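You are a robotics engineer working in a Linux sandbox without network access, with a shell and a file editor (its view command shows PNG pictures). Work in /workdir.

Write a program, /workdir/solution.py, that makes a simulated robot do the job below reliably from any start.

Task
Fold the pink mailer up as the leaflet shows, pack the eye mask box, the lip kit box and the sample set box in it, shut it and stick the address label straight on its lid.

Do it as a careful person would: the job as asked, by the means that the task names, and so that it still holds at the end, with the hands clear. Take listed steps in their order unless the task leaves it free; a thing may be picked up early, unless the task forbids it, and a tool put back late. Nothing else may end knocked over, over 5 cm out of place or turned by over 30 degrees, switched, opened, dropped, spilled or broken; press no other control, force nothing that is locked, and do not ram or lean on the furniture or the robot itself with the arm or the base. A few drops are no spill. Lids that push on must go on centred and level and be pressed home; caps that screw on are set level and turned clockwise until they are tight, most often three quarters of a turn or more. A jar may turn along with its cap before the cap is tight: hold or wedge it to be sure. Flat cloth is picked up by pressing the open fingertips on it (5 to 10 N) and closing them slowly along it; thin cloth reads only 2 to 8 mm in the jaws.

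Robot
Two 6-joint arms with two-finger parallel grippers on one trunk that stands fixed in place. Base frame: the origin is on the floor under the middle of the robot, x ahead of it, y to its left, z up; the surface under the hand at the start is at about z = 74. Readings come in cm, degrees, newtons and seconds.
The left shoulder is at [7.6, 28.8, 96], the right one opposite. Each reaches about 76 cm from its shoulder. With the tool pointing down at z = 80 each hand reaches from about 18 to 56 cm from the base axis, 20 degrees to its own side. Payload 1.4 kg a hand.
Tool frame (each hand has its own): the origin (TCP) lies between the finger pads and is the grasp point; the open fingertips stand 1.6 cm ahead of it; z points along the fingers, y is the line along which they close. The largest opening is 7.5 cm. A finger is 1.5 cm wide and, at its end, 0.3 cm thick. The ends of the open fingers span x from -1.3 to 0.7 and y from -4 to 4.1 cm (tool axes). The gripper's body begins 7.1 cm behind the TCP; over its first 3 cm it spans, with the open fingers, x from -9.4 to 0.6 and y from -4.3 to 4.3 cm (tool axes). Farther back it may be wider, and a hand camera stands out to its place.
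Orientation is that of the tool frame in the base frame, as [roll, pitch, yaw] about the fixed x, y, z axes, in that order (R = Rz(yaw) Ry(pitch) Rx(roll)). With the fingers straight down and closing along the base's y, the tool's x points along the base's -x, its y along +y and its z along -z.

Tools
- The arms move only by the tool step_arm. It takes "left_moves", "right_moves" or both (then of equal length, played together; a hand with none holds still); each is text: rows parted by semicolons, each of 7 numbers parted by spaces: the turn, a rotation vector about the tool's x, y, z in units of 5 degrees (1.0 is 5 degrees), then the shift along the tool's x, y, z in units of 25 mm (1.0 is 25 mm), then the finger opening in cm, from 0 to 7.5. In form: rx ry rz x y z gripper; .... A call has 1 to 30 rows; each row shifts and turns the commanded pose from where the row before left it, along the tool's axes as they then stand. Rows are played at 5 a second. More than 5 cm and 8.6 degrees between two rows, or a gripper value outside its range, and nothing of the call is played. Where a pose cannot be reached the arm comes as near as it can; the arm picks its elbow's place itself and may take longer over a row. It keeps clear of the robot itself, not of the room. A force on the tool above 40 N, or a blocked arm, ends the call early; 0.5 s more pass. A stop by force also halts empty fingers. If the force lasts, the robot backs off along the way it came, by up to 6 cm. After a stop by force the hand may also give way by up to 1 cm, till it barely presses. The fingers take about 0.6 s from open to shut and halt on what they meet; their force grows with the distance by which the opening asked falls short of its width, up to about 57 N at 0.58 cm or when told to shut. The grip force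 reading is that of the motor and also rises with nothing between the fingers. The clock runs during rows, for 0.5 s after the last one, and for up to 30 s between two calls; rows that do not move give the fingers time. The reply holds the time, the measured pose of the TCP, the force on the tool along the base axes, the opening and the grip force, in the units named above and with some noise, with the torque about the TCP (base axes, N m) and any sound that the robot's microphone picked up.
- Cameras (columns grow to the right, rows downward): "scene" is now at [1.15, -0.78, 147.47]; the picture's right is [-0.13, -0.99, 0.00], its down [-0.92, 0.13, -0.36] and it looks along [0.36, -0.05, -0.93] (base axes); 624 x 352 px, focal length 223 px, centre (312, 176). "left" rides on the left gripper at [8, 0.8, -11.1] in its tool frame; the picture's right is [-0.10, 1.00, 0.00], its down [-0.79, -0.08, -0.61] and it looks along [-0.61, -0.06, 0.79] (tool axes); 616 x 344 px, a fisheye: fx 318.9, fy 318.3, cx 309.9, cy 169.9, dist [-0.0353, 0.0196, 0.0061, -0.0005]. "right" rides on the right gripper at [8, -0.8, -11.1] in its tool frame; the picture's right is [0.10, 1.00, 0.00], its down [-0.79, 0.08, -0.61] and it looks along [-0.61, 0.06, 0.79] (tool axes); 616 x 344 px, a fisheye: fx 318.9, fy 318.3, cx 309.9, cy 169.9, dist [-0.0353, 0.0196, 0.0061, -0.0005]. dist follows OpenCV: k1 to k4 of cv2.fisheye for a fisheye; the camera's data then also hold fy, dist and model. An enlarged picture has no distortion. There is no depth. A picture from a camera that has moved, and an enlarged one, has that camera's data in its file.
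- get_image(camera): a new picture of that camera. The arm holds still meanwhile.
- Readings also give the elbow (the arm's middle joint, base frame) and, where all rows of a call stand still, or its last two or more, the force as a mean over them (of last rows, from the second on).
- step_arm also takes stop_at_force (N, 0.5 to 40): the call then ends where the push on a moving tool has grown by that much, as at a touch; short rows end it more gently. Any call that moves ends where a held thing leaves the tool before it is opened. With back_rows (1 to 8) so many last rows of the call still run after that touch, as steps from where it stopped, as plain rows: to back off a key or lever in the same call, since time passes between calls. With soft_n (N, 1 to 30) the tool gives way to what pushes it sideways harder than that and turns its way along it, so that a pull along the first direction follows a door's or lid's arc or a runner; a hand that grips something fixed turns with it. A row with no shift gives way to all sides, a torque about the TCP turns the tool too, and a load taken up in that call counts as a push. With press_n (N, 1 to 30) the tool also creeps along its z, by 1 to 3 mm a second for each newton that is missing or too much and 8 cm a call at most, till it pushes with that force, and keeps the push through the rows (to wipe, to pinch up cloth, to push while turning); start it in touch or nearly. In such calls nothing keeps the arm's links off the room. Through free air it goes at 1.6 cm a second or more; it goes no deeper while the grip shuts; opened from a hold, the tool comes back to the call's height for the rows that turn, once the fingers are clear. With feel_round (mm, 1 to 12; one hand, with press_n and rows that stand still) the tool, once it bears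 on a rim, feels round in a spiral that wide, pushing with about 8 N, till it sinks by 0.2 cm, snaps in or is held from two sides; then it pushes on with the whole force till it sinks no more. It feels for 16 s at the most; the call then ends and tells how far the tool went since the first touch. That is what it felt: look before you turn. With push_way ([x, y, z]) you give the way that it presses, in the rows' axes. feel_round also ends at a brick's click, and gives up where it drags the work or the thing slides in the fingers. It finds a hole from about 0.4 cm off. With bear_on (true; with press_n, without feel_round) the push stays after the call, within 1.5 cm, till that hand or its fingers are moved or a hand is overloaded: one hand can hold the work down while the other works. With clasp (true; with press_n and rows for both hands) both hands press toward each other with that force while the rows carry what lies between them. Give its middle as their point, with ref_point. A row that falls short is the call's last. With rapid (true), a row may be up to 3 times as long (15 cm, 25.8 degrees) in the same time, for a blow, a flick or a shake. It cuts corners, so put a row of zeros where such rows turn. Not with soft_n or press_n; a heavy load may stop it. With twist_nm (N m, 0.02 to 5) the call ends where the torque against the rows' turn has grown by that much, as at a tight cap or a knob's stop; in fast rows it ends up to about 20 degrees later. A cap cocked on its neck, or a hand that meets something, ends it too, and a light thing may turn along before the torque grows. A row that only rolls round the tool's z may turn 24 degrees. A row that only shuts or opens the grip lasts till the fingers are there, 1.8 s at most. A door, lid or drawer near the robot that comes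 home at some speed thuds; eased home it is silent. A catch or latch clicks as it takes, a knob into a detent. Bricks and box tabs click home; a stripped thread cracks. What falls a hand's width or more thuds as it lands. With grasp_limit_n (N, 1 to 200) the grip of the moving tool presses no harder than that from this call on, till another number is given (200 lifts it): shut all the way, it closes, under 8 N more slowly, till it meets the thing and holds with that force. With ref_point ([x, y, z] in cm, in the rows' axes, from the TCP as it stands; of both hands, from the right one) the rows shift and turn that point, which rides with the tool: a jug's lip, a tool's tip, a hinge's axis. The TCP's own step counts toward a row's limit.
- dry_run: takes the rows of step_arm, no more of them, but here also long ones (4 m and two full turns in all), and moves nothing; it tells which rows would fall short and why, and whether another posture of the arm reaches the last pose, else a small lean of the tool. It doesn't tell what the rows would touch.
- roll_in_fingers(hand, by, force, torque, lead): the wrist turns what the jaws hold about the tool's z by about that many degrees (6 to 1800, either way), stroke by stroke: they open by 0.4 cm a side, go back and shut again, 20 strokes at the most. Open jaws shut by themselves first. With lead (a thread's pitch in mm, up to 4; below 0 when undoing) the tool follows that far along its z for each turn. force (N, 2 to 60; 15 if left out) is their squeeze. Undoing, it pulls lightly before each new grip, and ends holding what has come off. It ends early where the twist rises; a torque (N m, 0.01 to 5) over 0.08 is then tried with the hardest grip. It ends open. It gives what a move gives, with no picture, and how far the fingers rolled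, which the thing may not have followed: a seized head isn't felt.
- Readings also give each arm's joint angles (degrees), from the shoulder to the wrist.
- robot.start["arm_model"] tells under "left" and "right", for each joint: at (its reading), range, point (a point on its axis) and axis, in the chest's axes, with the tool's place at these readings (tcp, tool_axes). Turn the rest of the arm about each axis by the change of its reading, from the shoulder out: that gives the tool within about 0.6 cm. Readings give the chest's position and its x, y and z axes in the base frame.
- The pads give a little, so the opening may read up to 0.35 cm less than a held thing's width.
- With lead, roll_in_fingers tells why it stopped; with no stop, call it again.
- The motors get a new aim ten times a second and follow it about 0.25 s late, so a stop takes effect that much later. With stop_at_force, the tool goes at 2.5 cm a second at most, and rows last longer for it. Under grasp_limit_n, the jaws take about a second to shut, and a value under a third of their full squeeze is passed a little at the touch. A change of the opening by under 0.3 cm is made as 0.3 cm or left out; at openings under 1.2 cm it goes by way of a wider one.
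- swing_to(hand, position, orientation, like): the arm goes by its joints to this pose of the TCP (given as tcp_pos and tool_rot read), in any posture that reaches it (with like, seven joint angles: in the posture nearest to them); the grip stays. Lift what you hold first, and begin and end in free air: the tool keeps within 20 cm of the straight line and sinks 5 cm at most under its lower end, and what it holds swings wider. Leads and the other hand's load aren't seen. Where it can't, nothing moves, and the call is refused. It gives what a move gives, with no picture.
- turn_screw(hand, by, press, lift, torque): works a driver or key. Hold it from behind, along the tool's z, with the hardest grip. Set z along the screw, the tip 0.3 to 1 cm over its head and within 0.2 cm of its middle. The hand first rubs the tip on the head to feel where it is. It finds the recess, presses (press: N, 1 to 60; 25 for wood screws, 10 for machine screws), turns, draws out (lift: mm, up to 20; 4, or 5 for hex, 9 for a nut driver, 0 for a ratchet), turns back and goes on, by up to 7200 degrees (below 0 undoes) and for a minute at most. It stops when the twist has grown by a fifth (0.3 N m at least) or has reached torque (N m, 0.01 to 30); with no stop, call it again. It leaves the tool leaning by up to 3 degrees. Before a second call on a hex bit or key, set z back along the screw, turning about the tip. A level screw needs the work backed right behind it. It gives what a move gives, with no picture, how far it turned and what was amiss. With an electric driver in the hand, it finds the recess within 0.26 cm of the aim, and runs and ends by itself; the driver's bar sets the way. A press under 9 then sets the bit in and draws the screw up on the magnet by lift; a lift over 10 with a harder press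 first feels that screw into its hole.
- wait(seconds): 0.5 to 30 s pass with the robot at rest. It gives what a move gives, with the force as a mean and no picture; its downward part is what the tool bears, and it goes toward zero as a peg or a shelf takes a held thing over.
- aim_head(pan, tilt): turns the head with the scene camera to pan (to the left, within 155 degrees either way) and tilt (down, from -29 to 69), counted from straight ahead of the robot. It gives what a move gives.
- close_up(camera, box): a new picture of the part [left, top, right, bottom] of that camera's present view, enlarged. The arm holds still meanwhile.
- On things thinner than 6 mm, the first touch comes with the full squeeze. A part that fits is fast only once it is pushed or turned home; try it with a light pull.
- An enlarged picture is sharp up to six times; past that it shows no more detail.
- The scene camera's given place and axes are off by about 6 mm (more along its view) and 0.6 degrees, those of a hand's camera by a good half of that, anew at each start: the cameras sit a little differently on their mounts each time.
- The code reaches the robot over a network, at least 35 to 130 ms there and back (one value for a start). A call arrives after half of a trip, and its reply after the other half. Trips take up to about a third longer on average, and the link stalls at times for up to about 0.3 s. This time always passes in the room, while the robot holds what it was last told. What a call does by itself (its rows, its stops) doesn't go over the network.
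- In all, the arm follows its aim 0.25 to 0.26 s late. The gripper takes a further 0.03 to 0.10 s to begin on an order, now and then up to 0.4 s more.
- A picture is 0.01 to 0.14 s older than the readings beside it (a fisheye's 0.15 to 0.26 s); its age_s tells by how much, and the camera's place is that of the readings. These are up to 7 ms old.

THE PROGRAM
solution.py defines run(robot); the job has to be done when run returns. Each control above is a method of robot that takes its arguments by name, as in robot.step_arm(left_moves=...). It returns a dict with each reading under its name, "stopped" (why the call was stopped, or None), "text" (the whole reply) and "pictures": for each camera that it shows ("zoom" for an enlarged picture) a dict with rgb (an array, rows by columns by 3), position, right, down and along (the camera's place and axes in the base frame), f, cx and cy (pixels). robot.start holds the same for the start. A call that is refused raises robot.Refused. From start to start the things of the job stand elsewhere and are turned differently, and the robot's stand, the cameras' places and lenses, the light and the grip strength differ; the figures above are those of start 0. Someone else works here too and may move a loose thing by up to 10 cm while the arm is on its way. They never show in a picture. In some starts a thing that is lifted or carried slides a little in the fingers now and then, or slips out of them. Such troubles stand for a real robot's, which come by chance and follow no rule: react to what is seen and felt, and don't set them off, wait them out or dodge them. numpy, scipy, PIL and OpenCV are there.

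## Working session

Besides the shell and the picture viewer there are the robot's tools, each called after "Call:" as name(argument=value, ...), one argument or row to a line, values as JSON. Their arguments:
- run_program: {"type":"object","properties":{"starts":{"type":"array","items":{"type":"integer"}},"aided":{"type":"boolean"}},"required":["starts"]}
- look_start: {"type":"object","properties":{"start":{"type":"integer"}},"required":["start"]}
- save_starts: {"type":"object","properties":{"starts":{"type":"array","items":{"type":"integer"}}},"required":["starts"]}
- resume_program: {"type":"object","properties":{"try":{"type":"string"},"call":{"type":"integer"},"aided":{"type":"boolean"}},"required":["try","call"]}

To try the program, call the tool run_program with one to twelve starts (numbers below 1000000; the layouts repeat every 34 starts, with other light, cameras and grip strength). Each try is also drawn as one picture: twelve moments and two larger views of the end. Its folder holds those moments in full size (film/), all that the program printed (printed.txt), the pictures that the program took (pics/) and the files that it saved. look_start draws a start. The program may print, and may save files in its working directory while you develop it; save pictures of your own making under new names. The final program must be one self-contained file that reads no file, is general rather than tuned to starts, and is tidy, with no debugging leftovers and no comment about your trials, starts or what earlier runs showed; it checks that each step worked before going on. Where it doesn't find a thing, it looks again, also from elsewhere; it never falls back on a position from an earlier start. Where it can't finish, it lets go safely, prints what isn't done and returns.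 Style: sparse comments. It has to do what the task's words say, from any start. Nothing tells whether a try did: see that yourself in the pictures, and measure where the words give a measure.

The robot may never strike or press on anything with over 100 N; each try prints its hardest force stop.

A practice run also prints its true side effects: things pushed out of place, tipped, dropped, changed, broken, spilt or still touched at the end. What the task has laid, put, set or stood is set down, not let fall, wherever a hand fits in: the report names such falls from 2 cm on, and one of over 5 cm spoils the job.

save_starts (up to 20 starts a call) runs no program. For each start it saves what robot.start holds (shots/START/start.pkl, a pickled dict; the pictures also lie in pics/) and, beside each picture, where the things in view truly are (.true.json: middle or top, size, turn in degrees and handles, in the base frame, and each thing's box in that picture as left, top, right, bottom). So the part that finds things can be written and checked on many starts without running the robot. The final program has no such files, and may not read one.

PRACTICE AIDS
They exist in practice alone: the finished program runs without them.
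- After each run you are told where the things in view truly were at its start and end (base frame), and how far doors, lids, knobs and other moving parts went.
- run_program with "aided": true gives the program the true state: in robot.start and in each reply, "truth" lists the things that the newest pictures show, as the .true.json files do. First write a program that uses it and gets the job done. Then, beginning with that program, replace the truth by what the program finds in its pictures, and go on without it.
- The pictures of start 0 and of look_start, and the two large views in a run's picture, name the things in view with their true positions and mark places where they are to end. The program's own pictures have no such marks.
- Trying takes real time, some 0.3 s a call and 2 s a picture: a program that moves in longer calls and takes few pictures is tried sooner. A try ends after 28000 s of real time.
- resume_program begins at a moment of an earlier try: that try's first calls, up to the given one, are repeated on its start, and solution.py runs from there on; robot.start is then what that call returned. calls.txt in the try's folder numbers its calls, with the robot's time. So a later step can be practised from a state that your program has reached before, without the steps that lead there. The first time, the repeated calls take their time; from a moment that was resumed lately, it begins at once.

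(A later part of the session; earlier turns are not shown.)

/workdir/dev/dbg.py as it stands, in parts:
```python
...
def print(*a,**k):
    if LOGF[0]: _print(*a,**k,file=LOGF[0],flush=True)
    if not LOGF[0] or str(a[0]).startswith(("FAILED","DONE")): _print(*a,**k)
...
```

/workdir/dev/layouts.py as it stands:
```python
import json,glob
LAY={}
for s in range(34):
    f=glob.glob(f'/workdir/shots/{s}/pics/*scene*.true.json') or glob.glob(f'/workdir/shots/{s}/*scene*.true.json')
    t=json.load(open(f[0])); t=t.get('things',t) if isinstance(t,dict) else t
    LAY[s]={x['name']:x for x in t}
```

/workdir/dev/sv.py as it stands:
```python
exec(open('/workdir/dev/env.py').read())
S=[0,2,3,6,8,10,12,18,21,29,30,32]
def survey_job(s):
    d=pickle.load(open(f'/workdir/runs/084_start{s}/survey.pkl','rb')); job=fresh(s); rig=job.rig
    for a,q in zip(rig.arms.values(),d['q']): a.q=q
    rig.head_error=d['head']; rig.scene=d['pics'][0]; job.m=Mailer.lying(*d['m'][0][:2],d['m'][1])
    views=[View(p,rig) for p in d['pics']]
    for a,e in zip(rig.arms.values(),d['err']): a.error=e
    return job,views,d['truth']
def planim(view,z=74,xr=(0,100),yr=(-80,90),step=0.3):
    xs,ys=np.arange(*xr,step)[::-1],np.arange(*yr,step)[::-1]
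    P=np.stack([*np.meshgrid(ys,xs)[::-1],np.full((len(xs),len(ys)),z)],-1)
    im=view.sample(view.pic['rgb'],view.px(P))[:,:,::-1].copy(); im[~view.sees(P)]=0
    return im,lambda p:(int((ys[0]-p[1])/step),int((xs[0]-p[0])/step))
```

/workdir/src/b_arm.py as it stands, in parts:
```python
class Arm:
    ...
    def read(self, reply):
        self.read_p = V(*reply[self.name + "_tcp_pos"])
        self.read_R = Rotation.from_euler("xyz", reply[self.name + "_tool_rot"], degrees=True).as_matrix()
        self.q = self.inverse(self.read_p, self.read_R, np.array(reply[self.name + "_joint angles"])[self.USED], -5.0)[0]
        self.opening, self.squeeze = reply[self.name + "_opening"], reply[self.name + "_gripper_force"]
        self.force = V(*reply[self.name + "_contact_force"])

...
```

```bash
cd /workdir && grep -n TRUNK src/*.py | cut -c1-120; for d in runs/095_start*; do echo $d $(grep -E "earBL" $d/log.txt | sed -E 's/.*(front[^}]*)\}.*/\1/' | head -3 | cut -c1-150); done; cat dev/dbg.py; sed -n 55,90p dev/dry.py
```

```text
src/a_geo.py:101:TRUNK = Block(np.zeros(3), np.eye(3), V(15.7, 42.7, 85.6))
src/b_arm.py:124:        trunk = distance([TRUNK], np.vstack([centres[:14], guard])) - np.r_[radii[:14] + 1, self.GUARD[
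runs/095_start0 SEE 120 ear M=([38.4,-3.9,74.1],-90.0,0) back=84.6 earBL=168 earBR=91.6 earFR=90.9 front=88.5 wingL=-4.5 SEE 125 ear M=([37.8,-4.1,74.2],-86.0,0) back=84.6 earBL=93.3 earBR=92.5 earFL=161.2 earFR=92.7 front=88.6 LOOK 129 (38.3,-4.3,-87) moved [-0.1 -0.2] 2 share 0.78/143 err [ 0.55 -0.21] -1 z0.0 tilt0 front=89/89 back=85/85 lid=-1/-1 wingR=-8/-9 earBL=94/9
runs/095_start20 SEE 115 ear M=([39.9,-6.1,74.2],-90.0,0) back=85.8 earBL=164.4 earBR=89.9 earFR=89.2 front=89.3 SEE 120 ear M=([39.1,-6.5,74.2],-85.0,0) back=86 earBL=90.9 earBR=92.6 earFL=146.8 earFR=93.1 front=89.4 LOOK 124 (38.6,-6.5,-86) moved [-0.2 -0.4] 3 share 0.83/141 err [-0.51 -0.04] -1 z0.0 tilt0 front=89/89 back=86/86 lid=-0/-1 wingR=14/-8 earBL=91/9
runs/095_start23 SEE 117 ear M=([39.2,-10.1,74.1],-92.0,0) back=85.1 earBL=166.4 earBR=90.1 earFR=89.4 front=90.8 SEE 123 ear M=([38.5,-10.5,74.1],-87.0,0) back~=86 earBL=92.3 earBR=92.1 earFL=142.4 earFR=92.6 front=91.0 LOOK 127 (38.4,-10.2,-86) moved [-0.1 -0.3] 2 share 0.90/149 err [-0.08 0.29] 1 z0.0 tilt0 front=92/91 back=85/85 lid=0/-1 wingR=-4/-8 earBL=94/92
runs/095_start28 SEE 182 ear M=([39.8,-9.9,74.1],-91.0,0) back=85.9 earBL=160.3 earBR=90.9 earFR=90.3 front=89.8 SEE 187 ear M=([39.1,-10.1,74.1],-86.0,0) back~=85 earBL=88.6 earBR=91.7 earFL=143 earFR=92 front=89.8 LOOK 191 (38.9,-10.1,-86) moved [-0.1 -0.4] 2 share 0.75/126 err [-0.2 0.01] -0 z0.0 tilt0 front=89/90 back=86/86 lid=-0/-1 wingR=-7/-8 earBL=88/
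runs/095_start29 SEE 124 ear M=([38.3,-4.4,74.2],-92.0,0) back=85.8 earBL=158.9 earBR=90.7 earFR=89.9 front=89.6 SEE 130 ear M=([37.5,-4.7,74.2],-86.0,0) back=85.9 earBL=87.2 earBR=92.8 earFL=143.7 earFR=93.3 front=89.7 LOOK 134 (38.6,-4.2,-86) moved [-0.2 -0.4] 2 share 0.74/131 err [0.97 0.54] 1 z0.0 tilt0 front=89/90 back=86/86 lid=-0/-1 wingR=-6/-7 earBL=91/87 e
runs/095_start31 SEE 150 ear M=([37.2,-11.3,74.2],-81.0,0) back=69.4 earBL=101.6 earBR=85.1 earFR=83.6 front~=90 LOOK 212 (37.5,-11.3,-82) moved [ 1.6 -0.5] -10 share 0.83/143 err [ 0.29 -0.03] 0 z0.1 tilt0 front=92/91 back=64/63 lid=1/-0 wingR=-10/-9 earBL=57 SEE 215 ear M=([38.5,-12.0,74.1],-89.0,0) back=62 earBL=101.3 earBR=85.1 earFR=91.4 front=91.4
runs/095_start32 SEE 126 ear M=([39.8,-7.9,74.2],-91.0,0) back=87.5 earBL=163.2 earBR=91.4 earFR=90.5 front=87.6 SEE 131 ear M=([39.0,-8.1,74.2],-86.0,0) back=87.6 earBL=90 earBR=92.5 earFL=155.1 earFR=92.9 front=87.7 LOOK 135 (38.7,-7.9,-87) moved [-0.1 -0.3] 2 share 0.77/140 err [-0.32 0.18] -1 z0.0 tilt0 front=89/88 back=87/88 lid=0/-1 wingR=-6/-7 earBL=91/90
runs/095_start33 SEE 124 ear M=([39.6,-3.7,74.2],-91.0,0) back=87.5 earBL=160.3 earBR=91 earFR=90.3 front=88.8 SEE 129 ear M=([38.9,-3.9,74.1],-86.0,0) back~=88 earBL=88.4 earBR=91.8 earFL=150.9 earFR=92.1 front=88.9 LOOK 133 (38.7,-4.0,-86) moved [-0.1 -0.2] 2 share 0.81/150 err [-0.18 -0.16] -0 z0.0 tilt0 front=89/89 back=88/88 lid=-0/-1 wingR=-7/-8 earBL=91/8
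runs/095_start37 SEE 153 ear M=([40.2,-12.3,74.2],-92.0,0) back=88 earBL=162.2 earBR=90.7 earFR=90.1 front=90.2 SEE 158 ear M=([39.5,-12.5,74.1],-87.0,0) back~=88 earBL=89.5 earBR=91.7 earFL=145.7 earFR=92.1 front=90.2 LOOK 162 (38.7,-12.3,-87) moved [-0.1 -0.4] 2 share 0.89/145 err [-0.79 0.23] 0 z0.0 tilt0 front=92/90 back=88/88 lid=-1/-1 wingR=-10/-12 earBL=91
runs/095_start39 SEE 130 ear M=([39.5,-16.3,74.2],-91.0,0) back=85.3 earBL=166.8 earBR=92 earFR=91.3 front=90.7 SEE 135 ear M=([38.9,-16.6,74.1],-87.0,0) back~=85 earBL=92.3 earBR=92.6 earFL=151.3 earFR=92.8 front=90.7 LOOK 139 (38.7,-16.5,-87) moved [ 0.1 -0.4] 1 share 0.83/145 err [-0.34 0.02] 0 z0.0 tilt0 front=92/91 back=86/85 lid=-1/-1 wingR=-4/-8 earBL=94/9
runs/095_start45 SEE 141 ear M=([39.4,-6.4,74.1],-91.0,0) back=85.6 earBL=164.1 earBR=92.1 earFR=91.3 front=88.9 SEE 146 ear M=([38.7,-6.6,74.2],-87.0,0) back~=87 earBL=90.7 earBR=92.1 earFL=147.4 earFR=92.4 front=88.9 LOOK 150 (38.5,-6.2,-87) moved [-0.1 -0.2] 2 share 0.83/139 err [-0.16 0.3 ] 0 z0.0 tilt0 front=89/89 back=86/86 lid=-1/-1 wingR=-8/-9 earBL=94/91
runs/095_start46 SEE 119 ear M=([39.8,-3.5,74.1],-91.0,0) back=87.1 earBL=163.7 earBR=90.5 earFR=89.7 front=88.6 SEE 124 ear M=([39.1,-3.8,74.1],-86.0,0) back=87.2 earBL=90.6 earBR=92 earFL=163.7 earFR=92.4 front=88.7 LOOK 128 (38.4,-4.2,-86) moved [-0.1 -0.3] 2 share 0.84/144 err [-0.71 -0.36] -0 z0.0 tilt0 front=89/89 back=87/87 lid=-0/-1 wingR=-12/-13 earBL=91


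import pickle, json, time, traceback
np.set_printoptions(suppress=True,linewidth=200,precision=2)
TRUE={"front wall":"front","back wall":"back","lid":"lid","tuck flap":"tuck"}
for s_,k_ in (("left","L"),("right","R")):
    for a_,b_ in (("outer wall","outer"),("wall top","top"),("inner wall","inner"),("front ear","earF"),("back ear","earB"),("lid wing","wing")): TRUE[s_+" "+a_]=b_+k_
def things(r):
    t=r.get("truth") or []
    return t.get("things",[]) if isinstance(t,dict) else t
def truth(r):
    out={}
    for t in things(r):
        if "now" in t and t["name"][12:] in TRUE: out[TRUE[t["name"][12:]]]=t["now"]
        if t["name"]=="pink mailer": out["M"]=(t["centre"],t["yaw"],t["tilt"])
    if "M" in out:
        c,yaw=V(*out["M"][0]),out["M"][1]
        for t in things(r):
            n=TRUE.get(t["name"][12:],""); w={"B":"back","F":"front"}.get(n[3:4])
            if n[:3]=="ear" and w not in out and out.get(n,0)>80 and "centre" in t:
                p=(V(*t["centre"])-c)@rz(yaw); out[w+"~"]=round(bearing((abs(p[1])-5.9,p[2]))-40.6)
    return out
def draw(view,m,color=(0,255,0),im=None):
    if im is None: im=np.ascontiguousarray(view.pic["rgb"][:,:,::-1]).copy()
    for i,n in enumerate(NAMES):
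        poly=np.array(PANELS[n][3]); pts=np.concatenate([np.linspace(a,b,8) for a,b in zip(poly,np.roll(poly,-1,0))])
        P=np.c_[pts,np.full(len(pts),0.15)]@m.Rs[i].T+m.ts[i]
        if ((P-view.eye)@view.axes[2]).min()<0.5: continue
        cv2.polylines(im,[np.round(view.px(P)*8).astype(np.int32)],True,color,1,cv2.LINE_AA,3)
    return im
class Fake:
    def __init__(s,start): s.start=start
def dump(obj,path,robot):
    class P(pickle.Pickler):
        def persistent_id(s,o):
            if o is robot: return "robot"
            if isinstance(o,type) and globals().get(o.__name__) is o: return o.__name__
    P(open(path,"wb")).dump(obj)
def load(path,robot):
    class U(pickle.Unpickler):
        def persistent_load(s,n): return robot if n=="robot" else globals()[n]
    return U(open(path,"rb")).load()
def save(job,name):
    r=job.rig; reply=r.reply; r.reply=dict(reply); dump((job,NCALL[0]),name+".pkl",r.robot); r.reply=reply
    print("SAVED",name,"call",NCALL[0],"t",r.reply.get("time_s"))
def restore(robot,path):
    job,NCALL[0]=load(path,robot); return job
NCALL=[0]; LAST={}; label_droop=[None]
_call=Rig.call
STD=("time_s","left_","right_","left joints","right joints","chest","head pan")
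def _logged(self,name,**a):
    NCALL[0]+=1; r=_call(self,name,**a)
    if name in("get_image","close_up"):
        if (a.get("camera")=="scene") or not LAST: LAST.clear()
        LAST.update(truth(r))
    else:
        LAST.clear()
        for l in r["text"].split("\n"):
            if l and not l.startswith(STD+("stops so far",)): print("   NOTE",NCALL[0],l[:260])
    return r
Rig.call=_logged
def tell(job,arm,tag="",finger=0):
    g=arm.goal; off=TIP+finger*g.grip/2*Y
    print(f"   {tag} [{NCALL[0]}] {arm.name} tip",job.m.local(arm.tip(finger)),"goal",job.m.local(g.p+g.R@off),"F",arm.force@job.m.R,"open",arm.opening)
def brief(t): return " ".join(f"{k}={x}" for k,x in sorted(t.items()) if k=="M" or abs(x)>2).replace(", ",",").replace(".0 "," ")
def see(job,tag="",uvz=(0,5,3),half=32):
    v=job.rig.scene_view(job.m(*uvz),half); print("   SEE",NCALL[0],tag,brief(truth(job.rig.reply))); return v
def peek(job,arm,tag=""):
    v=job.rig.hand_view(arm); print("   PEEK",NCALL[0],tag,brief(truth(job.rig.reply))); return v
def seen(job,views,fit,known,free):
    m=fit.mailer; t=dict(LAST); M=t.pop("M",None); free=free or {}
    err=f"err {m.t[:2]-M[0][:2]} {wrap(m.yaw-M[1]):.0f} z{M[0][2]-74.1:.1f} tilt{M[2]}" if M else ""
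    print(f"   LOOK {NCALL[0]} ({m.t[0]:.1f},{m.t[1]:.1f},{m.yaw:.0f}) moved {(m.t-known.t)[:2].round(1)} {wrap(m.yaw-known.yaw):.0f} share {fit.share:.2f}/{fit.count}",err,
          " ".join(f"{k}={m[k]:.0f}/{t[k]:.0f}" if k in t else f"{k}={m[k]:.0f}" for k in free),"|",brief({k:x for k,x in t.items() if k not in free and abs(x-m.angles.get(k,0))>4}))
    cv2.imwrite(f"fit{NCALL[0]:03d}.jpg",np.hstack([cv2.resize(draw(v,m),(624,352)) for v in views]))
def ltruth(job): return [(t["centre"],t["yaw"],t["tilt"]) for t in things(job.rig.reply) if t["name"]=="address label"]
_print=print; LOGF=[None]
def print(*a,**k):
    if LOGF[0]: _print(*a,**k,file=LOGF[0],flush=True)
    if not LOGF[0] or str(a[0]).startswith(("FAILED","DONE")): _print(*a,**k)
def drive(robot,first=None,last=None,path=None):
    LOGF[0]=open("log.txt","w")
    job=restore(robot,path) if path else Job(robot); names=[s.__name__ for s in STEPS]
    for step in STEPS[names.index(first) if first else 0:names.index(last)+1 if last else None]:
        print("STEP",step.__name__)
        try: step(job)
        except Exception as e:
            print("FAILED",step.__name__,repr(e),"call",NCALL[0],[f"{f.name}:{f.lineno}" for f in traceback.extract_tb(e.__traceback__)][-4:]); save(job,"failed")
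            try: see(job,"failed")
            except Exception: pass
            return job
        save(job,step.__name__)
    print("DONE")
    return job
def dlabel(v,l,c=(0,255,0),im=None):
    if im is None: im=np.ascontiguousarray(v.pic["rgb"][:,:,::-1]).copy()
    cv2.polylines(im,[np.round(v.px(np.array([l(a*3.5,b*4.75) for a,b in ((1,1),(1,-1),(-1,-1),(-1,1))]))*8).astype(np.int32)],True,c,1,cv2.LINE_AA,3); return im
def lseen(job,v,l,share,exp=None):
    print("   LABEL",NCALL[0],l.centre,round(bearing(l.R[:,0]),1),"share",round(share,2),*(["off",(l.centre-exp.centre)@exp.R,label_droop[0]] if exp else []),ltruth(job))
    if v: cv2.imwrite(f"fit{NCALL[0]:03d}.jpg",dlabel(v,l))
def spy(job,arm,point,half=6,tag=""):
    rig=job.rig; whole=rig.hand_view(arm); reach=319*half/np.linalg.norm(point-whole.eye)*whole.size/whole.size[1]
    mid=np.clip(whole.px(point),reach,whole.size-reach); box=np.r_[mid-reach,mid+reach].astype(int).tolist()
    v=View(rig.call("close_up",camera=arm.name,box=box)["pictures"]["zoom"],rig,arm); o=arm.other
    print("   SPY",NCALL[0],tag,"tip",job.m.local(o.tip()),"goal",job.m.local(o.goal.p+o.goal.R@TIP),"open",o.opening,brief(truth(rig.reply)))
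    im=draw(v,job.m); p,R=o.pose[:2]
    for k in(-1,1):
        P=p+V((0.6,k*o.opening/2,-3),(0.6,k*o.opening/2,1.6),(-0.5,k*o.opening/2,1.6),(-3.9,k*o.opening/2,-2))@R.T
        cv2.polylines(im,[np.round(v.px(P)*8).astype(np.int32)],False,(0,255,255),1,cv2.LINE_AA,3)
    cv2.imwrite(f"fit{NCALL[0]:03d}.jpg",im); return v
    try: return _mc(job,name,goal,*r)
    finally: WIDTH[0]=0.66
def refit_carton(view,c): return c,1.0
def find_carton(view,name,table): return GOAL[0],0.0
class FV:
    red=0
    def sample(s,*a): return np.zeros((1,1))
    def px(s,*a): return 0
Rig.hand_view=lambda *a:FV()
def fit_label(view,start,*a,**k): return start,1.0
def find_label(view): return JOB[0].label,1.0
def shows_front_rim(job): return True
def lid_is_shut(job): return True
_nf=nudge_feeder
def nudge_feeder(job): _nf(job); R=rz(-19)@job.label.R; job.label=Label(job.label(0,3.55)+V(2.1,2.1,0)-3.55*R[:,1],R)
class Silhouette:
    def __init__(s,*a): pass
    def best_angle(s,m,c,_): return m.bent(lid=90)
def fit_mailer(v,m,*a,**k): return Fit(m,1,100,{})
brief=truth=lambda *a:""
def setup(s,rng=None):
    L=LAY[s%34]; job=JOB[0]=fresh(s%34); m=L['pink mailer']; lb=L['address label']
    v=survey_job(s)[1][0] if s in S else View(job.rig.scene,job.rig); t=find_table(v); c=t.centre+t.half
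    if s not in S and not (55<c[1]-m['centre'][1]<70 and 19<c[1]-lb['centre'][1]<31): c[1]=(m['centre'][1]+62+lb['centre'][1]+25)/2; t=t._replace(centre=c-t.half)
    lf=find_leaflet(v,t) if s in S else (Block(c+V(-15,-21.5,13.3),rz(-90)@rx(60),V(21,14.85,.3)),1)
    g=globals(); ft,fl=g['find_table'],g['find_leaflet']; g['find_table']=lambda v:t; g['find_leaflet']=lambda v,t:lf
    map_room(job,None); g['find_table'],g['find_leaflet']=ft,fl
    real=sorted(glob.glob(f'/workdir/runs/*_start{s%34}/survey.pkl')+glob.glob(f'/workdir/runs/*_start{s%34+34}/survey.pkl'))
    if real and int(real[-1].split('/')[-2][:3])>=87:
        j=load(real[-1],None)[0]; job.table,job.wall,job.leaflet=j.table,j.wall,j.leaflet
    job.label=Label(V(*lb['centre']),rz(lb['yaw'])); job.m=Mailer.lying(*m['centre'][:2],m['yaw'])
    job.cartons={n:Carton(n,V(*L[n]['centre']),L[n]['yaw']) for n in Carton.KINDS}
    return job
def survey(job):
    job.spread_arms()
    for a in (job.right,job.left):
```

```bash
cd /workdir && sed -n '/STEP clamp_walls/,$p' runs/095_start31/log.txt | cut -c1-210 | head -70; for d in runs/095_start*; do echo $d $(grep -E "dragged|clamped" $d/log.txt | head -2); done
```

```text
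STEP clamp_walls
   SEE 88 ear M=([42.2,-6.2,74.1],-99.0,0) back=69.5 earBR=147.7 front=88.1 wingR=-9.4
   SEE 93 ear M=([42.2,-6.2,74.1],-99.0,0) back=69.6 earBR=88 earFR=172 front=88.2
   LOOK 97 (42.5,-6.3,-99) moved [ 0.7 -0.2] -0 share 0.75/134 err [ 0.29 -0.11] -0 z0.0 tilt0 front=90/88 back=68/70 lid=2 wingR=-4 earBR=89/88 earFR=97/96 | 
   back ear 0.2
   SEE 101 pulled M=([42.2,-6.2,74.1],-99.0,0) back=81.4 earBR=90.4 earFR=96.2 front=88.2 wingR=-9.4
   LOOK 104 (42.4,-6.4,-100) moved [-0.1 -0.1] -0 share 0.69/92 err [ 0.24 -0.17] -1 z0.0 tilt0 front=90/88 back=77 earBR=89/88 earFR=97/96 | back~=78 wingR=-9.4
   both ears 0.2 32.4
   both ears 0.26 5.5
   LOOK 112 (42.5,-6.3,-100) moved [0.  0.1] 0 share 0.75/121 err [ 0.25 -0.1 ] -1 z0.0 tilt0 back=75/76 lid=2 | earBR=93.2 wingR=-9.4
   LOOK 114 (42.4,-6.2,-99) moved [-0.   0.1] 0 share 0.72/117 err [ 0.22 -0.04] -0 z0.0 tilt0 back=77/79 lid=2 | earBR=98 wingR=-9.4
   LOOK 116 (42.5,-6.3,-99) moved [ 0. -0.] 0 share 0.83/127 err [ 0.26 -0.08] -0 z0.0 tilt0 back=83/84 lid=2 | earBR=93.9 wingR=-9.4
   LOOK 118 (42.5,-6.2,-99) moved [0.1 0. ] 0 share 0.72/107 err [ 0.31 -0.15] -0 z0.0 tilt0 back=82/83 lid=2 | earBR=92.9 wingR=-9.4
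   LOOK 120 (42.5,-6.2,-99) moved [0. 0.] -0 share 0.77/110 err [ 0.32 -0.14] -0 z0.0 tilt0 back=80/81 lid=2 | earBR=92.8
   dragged 0.33 2.9 109.5447132680978
   clamped 0.23 [8.55 0.63 0.65]
   LOOK 123 (42.5,-6.2,-99) moved [-0.  0.] -0 share 0.76/111 err [ 0.28 -0.1 ] -0 z0.0 tilt0 front=90/89 back=77/79 earBR=77/88 earFR=97/93 | 
   both ears 0.23 25.9
   both ears 0.26 5.8
   LOOK 132 (42.5,-6.3,-99) moved [ 0.  -0.1] 0 share 0.81/128 err [ 0.31 -0.16] -0 z0.0 tilt0 back=77/79 lid=2 | earBR=88 wingR=-9.4
   LOOK 134 (42.5,-6.2,-99) moved [-0.1  0.1] 0 share 0.74/117 err [ 0.25 -0.1 ] -0 z0.0 tilt0 back=79/80 lid=2 | earBR=90.5 wingR=-9.4
   LOOK 136 (42.5,-6.2,-99) moved [0. 0.] -0 share 0.76/116 err [ 0.28 -0.1 ] -0 z0.0 tilt0 back=82/83 lid=2 | earBR=91.5 wingR=-9.4
   LOOK 138 (42.5,-6.2,-99) moved [ 0. -0.] 0 share 0.83/130 err [ 0.29 -0.11] -0 z0.0 tilt0 back=83/85 lid=2 | earBR=91.4 wingR=-9.4
   LOOK 140 (42.6,-6.2,-99) moved [0.1 0. ] 0 share 0.83/129 err [ 0.25 -0.09] 0 z0.0 tilt0 back=85/86 lid=2 | earBR=90.8 wingR=-9.4
   dragged 0.4 3.9 106.26900959832703
   clamped 0.23 [8.79 0.34 1.51]
   LOOK 144 (42.9,-5.9,-99) moved [0.3 0.3] 0 share 0.85/176 err [ 0.3  -0.13] 0 z0.0 tilt0 front=89/89 back=85/86 lid=2/-0 | wingR=-9.4
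SAVED clamp_walls call 144 t None
STEP left_side
   LOOK 147 (35.9,-10.8,-72) moved [-3.1  1.2] 16 share 0.78/164 err [ 0.39 -0.09] -0 z0.1 tilt0 front=92/91 back=75/76 lid=2/-0 | earFR=74.2 wingR=-9.3
   SEE 150 ear M=([37.2,-11.3,74.2],-81.0,0) back=69.4 earBL=101.6 earBR=85.1 earFR=83.6 front~=90
   NOTE 153 left hand out of reach, approached as far as the arm can: row 7 (row 7: the arm would meet the robot's body; short by 1.7 cm and 0.0 degrees)
   NOTE 155 left hand out of reach, approached as far as the arm can: row 1 (row 1: the arm would meet the robot's body; short by 1.9 cm and 1.0 degrees)
   NOTE 157 left hand out of reach, approached as far as the arm can: row 1 (row 1: the arm would meet the robot's body; short by 2.3 cm and 1.0 degrees)
   NOTE 159 left hand out of reach, approached as far as the arm can: row 1 (row 1: the arm would meet the robot's body; short by 2.6 cm and 1.0 degrees)
   NOTE 161 left hand out of reach, approached as far as the arm can: row 1 (row 1: the arm would meet the robot's body; short by 3.0 cm and 1.0 degrees)
   NOTE 163 left hand out of reach, approached as far as the arm can: row 1 (row 1: the arm would meet the robot's body; short by 3.6 cm and 1.0 degrees)
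   NOTE 165 left hand out of reach, approached as far as the arm can: row 1 (row 1: the arm would meet the robot's body; short by 4.2 cm and 1.0 degrees)
   NOTE 167 left hand out of reach, approached as far as the arm can: row 1 (row 1: the arm would meet the robot's body; short by 5.0 cm and 2.0 degrees)
   NOTE 169 left hand out of reach, approached as far as the arm can: row 1 (row 1: the arm would meet the robot's body; short by 5.0 cm and 1.0 degrees)
   NOTE 171 left hand out of reach, approached as far as the arm can: row 1 (row 1: the arm would meet the robot's body; short by 5.1 cm and 1.0 degrees)
   NOTE 173 left hand out of reach, approached as far as the arm can: row 1 (row 1: the arm would meet the robot's body; short by 4.7 cm and 1.0 degrees)
   NOTE 175 left hand out of reach, approached as far as the arm can: row 1 (row 1: the arm would meet the robot's body; short by 4.8 cm and 1.0 degrees)
   NOTE 177 left hand out of reach, approached as far as the arm can: row 1 (row 1: the arm would meet the robot's body; short by 4.8 cm and 1.0 degrees)
   NOTE 179 left hand out of reach, approached as far as the arm can: row 1 (row 1: the arm would meet the robot's body; short by 4.8 cm and 1.0 degrees)
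   NOTE 181 left hand out of reach, approached as far as the arm can: row 1 (row 1: the arm would meet the robot's body; short by 5.0 cm and 1.0 degrees)
   SEE 183 ear M=([37.2,-11.3,74.2],-82.0,0) back=63.2 earBR=85.1 earFR=83.6 front=91.2
   NOTE 185 left hand out of reach, approached as far as the arm can: row 1 (row 1: the arm would meet the robot's body; short by 2.4 cm and 1.0 degrees)
   NOTE 187 left hand out of reach, approached as far as the arm can: row 1 (row 1: the arm would meet the robot's body; short by 5.1 cm and 1.0 degrees)
   NOTE 189 left hand out of reach, approached as far as the arm can: row 1 (row 1: the arm would meet the robot's body; short by 4.8 cm and 1.0 degrees)
   NOTE 191 left hand out of reach, approached as far as the arm can: row 1 (row 1: the arm would meet the robot's body; short by 4.8 cm and 1.0 degrees)
   NOTE 193 left hand out of reach, approached as far as the arm can: row 1 (row 1: the arm would meet the robot's body; short by 4.9 cm and 1.0 degrees)
   NOTE 195 left hand out of reach, approached as far as the arm can: row 1 (row 1: the arm would meet the robot's body; short by 5.0 cm and 1.0 degrees)
   NOTE 197 left hand out of reach, approached as far as the arm can: row 1 (row 1: the arm would meet the robot's body; short by 4.8 cm and 1.0 degrees)
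   NOTE 199 left hand out of reach, approached as far as the arm can: row 1 (row 1: the arm would meet the robot's body; short by 4.8 cm and 1.0 degrees)
   NOTE 201 left hand out of reach, approached as far as the arm can: row 1 (row 1: the arm would meet the robot's body; short by 4.7 cm and 1.0 degrees)
   NOTE 203 left hand out of reach, approached as far as the arm can: row 1 (row 1: the arm would meet the robot's body; short by 4.9 cm and 2.0 degrees)
   NOTE 205 left hand out of reach, approached as far as the arm can: row 1 (row 1: the arm would meet the robot's body; short by 4.4 cm and 2.0 degrees)
   NOTE 207 left hand out of reach, approached as far as the arm can: row 1 (row 1: the arm would meet the robot's body; short by 3.6 cm and 2.0 degrees)
   LOOK 212 (37.5,-11.3,-82) moved [ 1.6 -0.5] -10 share 0.83/143 err [ 0.29 -0.03] 0 z0.1 tilt0 front=92/91 back=64/63 lid=1/-0 wingR=-10/-9 earBL=57/55 earFL=88 | earFR=83.7
   SEE 215 ear M=([38.5,-12.0,74.1],-89.0,0) back=62 earBL=101.3 earBR=85.1 earFR=91.4 front=91.4
   LOOK 219 (38.8,-12.0,-89) moved [ 1.3 -0.7] -8 share 0.88/142 err [ 0.28 -0.01] -0 z0.0 tilt0 front=92/92 back=63/62 lid=1/-1 wingR=-11/-9 earBL=57/56 earFL=91 | 
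   SEE 222 ear M=([39.3,-12.5,74.1],-94.0,0) back=62 earBL=119.2 earBR=85.1 earFR=96.5 front=91.9
   LOOK 226 (39.5,-12.5,-94) moved [ 0.7 -0.5] -5 share 0.83/137 err [ 0.31 -0.02] -0 z0.0 tilt0 front=92/92 back=60/59 lid=1/-1 wingR=-11/-9 earBL=72/70 earFL=91 | earFR=96.2
   LOOK 227 (39.5,-12.5,-94) moved [0. 0.] -0 share 0.78/140 err [0.31 0.01] -0 z0.0 tilt0 front=93/92 back=60/59 lid=1/-1 | earFR=96.2
   LOOK 228 (39.5,-12.5,-94) moved [-0. -0.] -0 share 0.78/141 err [0.31 0.  ] -0 z0.0 tilt0 front=93/92 back=60/59 lid=1/-1 | earFR=96.2
FAILED left_side Failed('the left hand cannot reach [ 24.  42. 110.]') call 228 ['take_stock:1649', 'release:1617', 'move:395', 'plan:300']
SAVED failed call 228 t None
   SEE 229 failed M=([39.2,-12.5,74.1],-94.0,0) back=59.1 earBL=70.4 earBR=85 earFR=96.2 front=92.1 wingR=-9.3
runs/095_start0 dragged 0.33 4.0 96.6140735326724 clamped 0.24 [8.4 0.44 1.8 ]
runs/095_start20 dragged 0.31 4.2 94.8068915538735 clamped 0.24 [8.74 0.36 1.77]
runs/095_start23 dragged 0.32 4.4 98.54894002469106 clamped 0.24 [8.66 0.32 1.44]
runs/095_start28 dragged 0.32 3.3 100.918101205065 clamped 0.24 [8.6 0.59 1.16]
runs/095_start29 dragged 0.31 4.6 94.66953194400159 clamped 0.22 [8.63 0.37 1.8 ]
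runs/095_start31 dragged 0.33 2.9 109.5447132680978 clamped 0.23 [8.55 0.63 0.65]
runs/095_start32 dragged 0.34 3.3 99.81985545636341 clamped 0.23 [8.47 0.5 1.35]
runs/095_start33 dragged 0.32 4.1 103.62064953797504 clamped 0.24 [8.34 0.4 1.54]
runs/095_start37 dragged 0.34 4.6 99.40828789416335 clamped 0.22 [8.43 0.46 1.47]
runs/095_start39 dragged 0.29 4.2 96.7524313766786 clamped 0.22 [8.81 0.18 1.58]
runs/095_start45 dragged 0.3 2.9 96.52937759072174 clamped 0.21 [8.86 0.29 1.24]
runs/095_start46 dragged 0.31 3.9 96.44187234036058 clamped 0.23 [8.55 0.14 1.64]
```

```bash
cd /workdir; sed -n '/STEP clear_cartons/,/STEP fetch/p' runs/095_start28/log.txt | cut -c1-230; grep -l RAKE runs/*/log.txt
```

```text
STEP clear_cartons
   carton [ 42.59 -37.83  74.85] 126 [ 42.9  -38.09  74.85] 127 1.0
   held 4.12 4.2 10.5
   held 4.12 4.2 11.1
   held 4.12 4.2 11.0
   RAKE Carton(name='eye mask box', centre=array([ 24.91, -34.01,  74.8 ]), yaw=np.float64(164.8296815736955))
   NOTE 35 right hand out of reach, approached as far as the arm can: row 8 (row 8: the arm would meet the robot's body; short by 1.8 cm and 2.0 degrees)
   NOTE 37 right hand out of reach, approached as far as the arm can: row 1 (row 1: the arm would meet the robot's body; short by 0.9 cm and 1.0 degrees)
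   NOTE 39 right hand out of reach, approached as far as the arm can: row 1 (row 1: the arm would meet the robot's body; short by 1.8 cm and 2.0 degrees)
   NOTE 41 right hand out of reach, approached as far as the arm can: row 1 (row 1: the arm would meet the robot's body; short by 2.9 cm and 2.0 degrees)
   NOTE 43 stopped in row 3 (right hand): the force on the tool passed its limit at 40 N (the readings are from after the stop); the commanded pose is now the measured one
   find eye mask box 0.91
   RAKE Carton(name='eye mask box', centre=array([ 24.87, -33.97,  74.8 ]), yaw=np.float64(164.98677432602224))
   NOTE 48 right hand out of reach, approached as far as the arm can: row 8 (row 8: the arm would meet the robot's body; short by 2.5 cm and 1.0 degrees)
   NOTE 50 right hand out of reach, approached as far as the arm can: row 1 (row 1: the arm would meet the robot's body; short by 3.2 cm and 1.0 degrees)
   NOTE 52 right hand out of reach, approached as far as the arm can: row 1 (row 1: the arm would meet the robot's body; short by 4.6 cm and 2.0 degrees)
   NOTE 54 right hand out of reach, approached as far as the arm can: row 1 (row 1: the arm would meet the robot's body; short by 4.9 cm and 2.0 degrees)
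   NOTE 56 stopped in row 3 (right hand): the force on the tool passed its limit at 40 N (the readings are from after the stop); the commanded pose is now the measured one
   find eye mask box 0.9
   RAKE Carton(name='eye mask box', centre=array([ 24.87, -33.96,  74.8 ]), yaw=np.float64(165.04402041499745))
   NOTE 61 right hand out of reach, approached as far as the arm can: row 8 (row 8: the arm would meet the robot's body; short by 2.0 cm and 1.0 degrees)
   NOTE 63 right hand out of reach, approached as far as the arm can: row 1 (row 1: the arm would meet the robot's body; short by 2.6 cm and 2.0 degrees)
   NOTE 65 right hand out of reach, approached as far as the arm can: row 1 (row 1: the arm would meet the robot's body; short by 3.8 cm and 2.0 degrees)
   NOTE 67 right hand out of reach, approached as far as the arm can: row 1 (row 1: the arm would meet the robot's body; short by 4.8 cm and 2.0 degrees)
   NOTE 69 stopped in row 3 (right hand): the force on the tool passed its limit at 160 N (the readings are from after the stop); the commanded pose is now the measured one
   find eye mask box 0.91
   RAKE Carton(name='eye mask box', centre=array([ 24.82, -33.96,  74.8 ]), yaw=np.float64(165.26688908088258))
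   NOTE 74 right hand out of reach, approached as far as the arm can: row 8 (row 8: the arm would meet the robot's body; short by 1.8 cm and 1.0 degrees)
   NOTE 76 right hand out of reach, approached as far as the arm can: row 1 (row 1: the arm would meet the robot's body; short by 3.1 cm and 2.0 degrees)
   NOTE 78 right hand out of reach, approached as far as the arm can: row 1 (row 1: the arm would meet the robot's body; short by 3.8 cm and 1.0 degrees)
   NOTE 80 right hand out of reach, approached as far as the arm can: row 1 (row 1: the arm would meet the robot's body; short by 1.6 cm and 1.0 degrees)
   find eye mask box 1.0
   carton [ 34.63 -33.54  74.85] 93 [ 31.67 -33.48  74.85] 165 0.84
   carton [ 31.67 -33.48  74.85] 165 [ 31.99 -33.6   74.85] 163 0.89
   held 5.12 4.6 8.0
   find sample set box 0.88
   carton [ 38.91 -34.31  74.85] 81 [ 38.66 -33.64  74.85] 74 0.95
   held 4.48 4.6 11.1
   held 4.44 4.6 10.6
   held 4.48 4.6 10.9
SAVED clear_cartons call 102 t 146.3
STEP fetch_blank
runs/089_start6/log.txt
runs/089_start8/log.txt
runs/090_start17/log.txt
runs/095_start28/log.txt
```

```bash
cd /workdir && cat src/e_gcartons.py; sed -n 1,54p dev/dry.py; sed -n 90,130p dev/dry.py
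```

```text
class Carton(namedtuple("Carton", "name centre yaw")):
    """One of the boxes to pack; its yaw is that of its long side."""
    # size; colour as log red and log blue over green, beyond the table's; tolerance; least brightness
    KINDS = {"eye mask box": (V(9.2, 5.2, 1.6), V(-0.42, 0.01), V(0.25, 0.25), -0.9),
             "lip kit box": (V(8.2, 4.2, 1.7), V(0.9, 0.05), V(0.43, 0.3), -1.6),
             "sample set box": (V(7.0, 4.6, 1.7), V(0.065, -0.125), V(0.08, 0.07), -0.3)}

    @property
    def size(self):
        return self.KINDS[self.name][0]

    @property
    def block(self):
        return Block(self.centre, rz(self.yaw), self.size / 2)

    def points(self, shares):
        return self.centre + (np.asarray(shares) * self.size / 2) @ rz(self.yaw).T

    def rim(self):
        return self.points([(a, b, 0) for a in np.linspace(-1, 1, 7) for b in np.linspace(-1, 1, 5)])


def match_carton(view, plan, like, name, base):
    """The carton's pose on a plan of how like it (-1 to 1) each spot is, and how well (up to 1) it matches."""
    size, like = Carton.KINDS[name][0], like.astype(np.float32)
    grid = np.stack(np.meshgrid(*[np.arange(-7.2, 7.3, 0.4)] * 2), -1)
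    best = (-np.inf,)
    for yaw in range(0, 180, 9):
        beyond = (np.abs(grid @ rz(yaw)[:2, :2]) - size[:2] / 2).max(-1)
        inside, around = beyond < 0, np.abs(beyond - 1.6) < 0.5
        shape = np.float32(inside / inside.sum() - 0.5 * around / around.sum())
        _, score, _, cell = cv2.minMaxLoc(cv2.matchTemplate(like, shape, cv2.TM_CCORR))
        best = max(best, (score, *(plan.xy(cell) + 7.2), yaw))
    close = np.linalg.norm(plan.points[..., :2] - best[1:3], axis=-1) < 8
    points, like = plan.points[close], like[close]
    # The sides show too: a ray meets the carton if it does so at any depth.
    depths = points + (points - view.eye) * np.linspace(0, size[2], 4)[:, None, None] / (view.eye[2] - base - size[2])

    def outside(x):
        return (np.abs((depths[..., :2] - x[:2]) @ rz(10 * x[2])[:2, :2]) - size[:2] / 2).max(-1)

    start = V(*best[1:3], best[3] / 10)
    x = minimize(lambda x: like @ np.tanh(outside(x).min(0) / 0.35), start, method="Nelder-Mead",
                 options=dict(initial_simplex=start + np.r_[[np.zeros(3)], 0.6 * np.eye(3)], xatol=0.02, fatol=0.1)).x
    inside, around = like[outside(x)[0] < -0.2] > 0, like[np.abs(outside(x).min(0) - 1) < 0.5] > 0
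    share = inside.sum() / max(len(inside), 1) - around.sum() / max(len(around), 1)
    return Carton(name, V(*x[:2], base + size[2] / 2), 10 * x[2]), share


def find_carton(view, name, table):
    """Find a carton anywhere on the table by its colour."""
    size, colour, tolerance, darkest = Carton.KINDS[name]
    plan = Plan(view, TABLE + size[2], (8, 84), (-68, 30), 0.4)
    red, blue, light = table_colour(view)
    off = np.hypot((plan.red - red - colour[0]) / tolerance[0], (plan.blue - blue - colour[1]) / tolerance[1])
    like = np.clip(3 * (1 - off), -1, 1)
    like[plan.light - light < darkest] = -1
    like[~plan.seen | ((plan.light - light < -0.6) & (like < 0))] = 0
    like[(np.abs(plan.points - table.centre) > table.half + 3)[..., :2].any(-1)] = -1
    return match_carton(view, plan, like, name, TABLE)


def refit_carton(view, carton):
    """Fit a carton near its known place, by whatever colour it has there against its surroundings."""
    base = carton.centre[2] - carton.size[2] / 2
    plan = Plan(view, base + carton.size[2], *[(c - 11, c + 11) for c in carton.centre[:2]], 0.4)
    colour = cv2.medianBlur(np.stack([plan.light, 4 * plan.red, 4 * plan.blue], -1), 3)
    beyond = (np.abs((plan.points - carton.centre) @ rz(carton.yaw)) - carton.size / 2)[..., :2].max(-1)
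    parts = plan.seen & (beyond < -0.5), plan.seen & (np.abs(beyond - 2) < 0.8)
    if min(map(np.sum, parts)) < 30:
        return carton, 0.0
    own, ground = (np.median(colour[part], 0) for part in parts)
    contrast = np.linalg.norm(own - ground)
    if contrast < 0.15:
        return carton, 0.0
    along = (colour - ground) @ (own - ground) / contrast ** 2
    aside = np.linalg.norm(colour - ground - along[..., None] * (own - ground), axis=-1) / contrast
    like = np.clip(3 * (along - np.maximum(aside, 0.45)), -1, 1)
    like = cv2.morphologyEx(np.float32(like * plan.seen), cv2.MORPH_CLOSE, np.ones((3, 3), np.uint8))
    return match_carton(view, plan, like, carton.name, base)


# offline kinematic dry run: python dev/dry.py [starts...]   (env V=1 verbose, FIRST/LAST steps)
import sys,os,io,contextlib,builtins
exec(open('/workdir/dev/sv.py').read()); exec(open('/workdir/dev/layouts.py').read())
OUT=[]; CUR=[""]; JOB=[None]; ROWS=[0]
def _c(self,name,**a):
    NCALL[0]+=1
    for arm in self.arms.values():
        arm.q=arm.aim.copy(); arm.read_p,arm.read_R=arm.forward(arm.q)[:2]
        arm.opening=arm.grip if arm.grip>0.05 else 0.25 if any(f.name=="clamp_ears" for f in traceback.extract_stack()) else WIDTH[0]; arm.squeeze=5
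    ROWS[0]+=max([a.get(k,"").count(";")+1 for k in("left_moves","right_moves")])*0.2+0.6+a.get("seconds",0)
    self.clicks+=1; self.reply=dict(stopped=None,text="",time_s=0,right_gripper_force=0,left_gripper_force=0); return self.reply
Rig.call=_c; WIDTH=[0.66]
_move=Rig.move
def move(self,ways,speed=3.0,spin=6.5,**o):
    job=JOB[0]; cn={a:a.counts(w,speed,spin) for a,w in ways.items()}
    if o.get("together"): cn=dict.fromkeys(ways,np.max(list(cn.values()),0))
    pl={a:a.plan(ways[a],cn[a],self.obstacles()) if a in ways else [(a.aim,a.grip,0)] for a in (self.left,self.right)}
    st=[f for f in traceback.extract_stack() if '/src/' in f.filename and f.name not in('go','park')][-1]; where=f"{st.name}:{st.lineno}"
    l,r=pl[self.left],pl[self.right]
    g=min(self.left.gap(l[min(i,len(l)-1)][0],r[min(i,len(r)-1)][0]) for i in range(max(len(l),len(r))))
    if g<1: OUT.append(f"GAP {where} {g:.1f}")
    for a,w in ways.items():
        P=pl[a]; rm=[a.room(p[0]) for p in P]
        if min(rm)<0.6:
            q=P[int(np.argmin(rm))][0]; mg=np.minimum(q-a.limits[:,0],a.limits[:,1]-q)
            OUT.append(f"ROOM {where} {a.name[0]} {min(rm):.1f}"+(f" J{mg.argmin()+1}" if mg.min()/3<=min(rm)+.01 else ""))
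        miss=max([a.joints_for(p,P[min(int(np.sum(cn[a][:i+1]))-1,len(P)-1)][0])[1] for i,p in enumerate(w) if not p.free],default=0)
        if miss>0.3: OUT.append(f"MISS {where} {a.name[0]} {miss:.1f}")
        sets=[("wall",job.wall),("leaflet",job.leaflet),("feeder",job.label.blocks[:1] if job.label else [])]
        if "carton" not in where: sets.append(("cartons",[c.block for c in job.cartons.values()]))
        for n,b in sets:
            c=min(a.clearance(p[0],b,p[1]) for p in P)
            if c<0.7: OUT.append(f"HIT {where} {a.name[0]} {n} {c:.1f}")
        if w[0].free and job.m:
            n=len(a.travel(a.aim,a.grip,w[0] if w[0].grip is not None else w[0].opened(a.grip),self.obstacles())); c=min(a.clearance(p[0],job.m.blocks(),p[1]) for p in P[:n])
            if c<0.3: OUT.append(f"HIT {where} {a.name[0]} mailer {c:.1f}")
    return _move(self,ways,speed,spin,**o)
Rig.move=move
see=peek=tell=save=lseen=lambda *a,**k:None
Rig.hand_view=Rig.scene_view=lambda *a:None
def look(self,free=None,*a,**k):
    if "back" in (free or {}) and k.get("shift")==0.3: self.m=self.m.bent(back=88)
    if CUR[0]=="right_side" and (free or {}).get("earBR")==8: self.m=self.m.bent(earBR=70,earFR=70)
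    c=distance(self.things(),self.m.rim()).min()
    if c<0.5 and CUR[0] not in("survey","clear_cartons"): OUT.append(f"BLANK {CUR[0]} {c:.1f}")
    return 0.0
Job.look=look
def locate_carton(job,name):
    if getattr(job,"raked",None): job.cartons[name]=job.cartons[name]._replace(centre=job.cartons[name].centre+job.raked[0]); job.raked=None
_rake=rake_carton
def rake_carton(job,c): OUT.append(f"RAKE {c.name} {c.centre[:2]}"); _rake(job,c); job.raked=[-6.5*unit((c.centre-V(42,-32,0))*(1,1,0))]
_mc=move_carton; GOAL=[None]
def move_carton(job,name,goal,*r):
    WIDTH[0]=goal.size[1]; GOAL[0]=goal
    for a in (job.right,job.left):
        n=len(calibration_views(job,a))
        if n<3: OUT.append(f"VIEWS {a.name} {n}")
STEPS[0]=survey
def dry(s):
    job=setup(s); OUT.clear(); ROWS[0]=0; buf=io.StringIO(); t0=time.time(); last=os.environ.get("LAST")
    with contextlib.redirect_stdout(buf):
        for step in STEPS:
            CUR[0]=step.__name__
            try: step(job)
            except Exception as e: OUT.append(f"FAILED {CUR[0]} {e!r} "+" ".join(f"{f.name}:{f.lineno}" for f in traceback.extract_tb(e.__traceback__)[1:4])); break
            if CUR[0]==last: break
    notes=[l.strip() for l in buf.getvalue().split("\n") if os.environ.get("V") or l.strip().startswith(("places","scooped","plan","shove"))]
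    if os.environ.get("Q"):
        for o in dict.fromkeys(OUT): print(s,o)
        return job
    print(f"== {s} sim {ROWS[0]:.0f}s cpu {time.time()-t0:.0f}s |"," | ".join(notes).replace("Ear(side=","(").replace("wall=","").replace("finger=","").replace(" 0.66",""))
    if OUT: print("     "+"; ".join(dict.fromkeys(OUT)))
    return job
if __name__=="__main__":
    for s in ([int(a) for a in sys.argv[1:]] or range(34)): dry(s)
```

```bash
cd /workdir && for r in 089_start6 089_start8 090_start17; do echo == $r; grep -A4 RAKE runs/$r/log.txt | cut -c1-170; done; python - <<'E'
exec(open('dev/layouts.py').read())
import numpy as np
P=np.array([[*L[n]['centre'][:2],L[n]['yaw']] for L in (LAY.values() if isinstance(LAY,dict) else LAY) for n in ("eye mask box","lip kit box","sample set box")])
r=np.hypot(P[:,0]-6,P[:,1]+30); print(np.sort(r).round(0)); print(P[:,1].min(),P[:,1].max())
E
```

```text
== 089_start6
   RAKE Carton(name='sample set box', centre=array([43.28,  3.66, 74.85]), yaw=np.float64(78.41813158156526))
   LOOK 271 (41.6,-1.8,-101) moved [ 1.  -6.4] -1 share 0.76/161 err [-0.72 -0.2 ] -0 z0.0 tilt0 lid=-2 wingL=-1 wingR=-6/-6 tuck=-0 | back~=90 front~=90 topR=80.6
   find sample set box 0.94
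   RAKE Carton(name='sample set box', centre=array([44.15, -3.61, 74.85]), yaw=np.float64(74.88408651563034))
   LOOK 277 (42.9,-7.0,-97) moved [ 1.4 -5.2] 4 share 0.80/168 err [-0.76 -0.15] 0 z0.0 tilt0 lid=-2 wingL=1 wingR=-5/-6 tuck=0/-0 | back~=88 topR=80.9
   find sample set box 1.0
   RAKE Carton(name='sample set box', centre=array([43.68, -8.61, 74.85]), yaw=np.float64(85.81071844631481))
   LOOK 284 (42.5,-14.2,-96) moved [-0.5 -7.2] 1 share 0.76/157 err [-0.81 -0.15] 0 z0.0 tilt0 lid=-2 wingL=0 wingR=-4/-6 tuck=0/-0 | back~=89 topR=80.9
   find sample set box 0.97
   carton [ 42.33 -17.52  74.85] 90 [34.89 -9.02 74.85] 129 0.0
FAILED pack Failed('the sample set box could not be packed') call 288 ['drive:2255', 'pack:1432']
== 089_start8
   RAKE Carton(name='sample set box', centre=array([41.33,  4.66, 74.85]), yaw=np.float64(88.68694506121511))
   LOOK 266 (40.5,-0.7,-90) moved [ 1.6 -4.8] 2 share 0.84/177 err [-1.09  0.34] 0 z0.0 tilt0 lid=-2 wingL=1/0 wingR=-10/-10 tuck=-0 | earFL=89.5 front~=91
   find sample set box 1.0
   carton [40.72 -1.29 74.85] 90 [44.36  9.97 74.85] 9 0.0
   LOOK 273 (40.1,19.2,-144) moved [-0.4 19.9] -54 share 0.06/11 err [-1.65 -0.67] -70 z0.0 tilt0 lid=-1/14 wingL=2/-0 wingR=-1 tuck=0/-1 | back~=91 earBL=89.5 earFL=89.5
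--
   RAKE Carton(name='sample set box', centre=array([42.33, 19.51, 74.85]), yaw=np.float64(107.7414778048547))
   LOOK 286 (41.9,22.1,-142) moved [1.8 2.9] 2 share 0.23/30 err [-3.88 -2.38] -91 z0.1 tilt0 lid=-1 wingL=0/-10 wingR=14 tuck=1 | 
   find sample set box 0.0
   find sample set box 0.0
   find sample set box 0.0
== 090_start17
   RAKE Carton(name='lip kit box', centre=array([ 62.3 , -12.68,  74.85]), yaw=np.float64(115.22274640948748))
   find lip kit box 0.97
   carton [ 56.48 -17.89  74.85] 115 [ 56.25 -17.51  74.85] 116 1.0
   held 4.12 4.2 11.8
   held 4.12 4.2 11.4
[18. 19. 20. 20. 20. 22. 22. 23. 23. 24. 24. 25. 25. 25. 25. 26. 26. 26.
 26. 27. 27. 27. 27. 27. 28. 28. 29. 29. 29. 30. 30. 30. 30. 30. 31. 31.
 31. 31. 32. 32. 33. 33. 34. 35. 35. 36. 36. 36. 37. 38. 38. 39. 39. 39.
 39. 39. 40. 40. 40. 41. 41. 42. 42. 43. 43. 44. 44. 45. 45. 46. 46. 46.
 46. 47. 47. 47. 48. 48. 49. 49. 49. 50. 50. 50. 50. 51. 51. 52. 53. 53.
 54. 54. 56. 56. 56. 57. 57. 57. 58. 58. 59. 62.]
-50.4 -2.1
```

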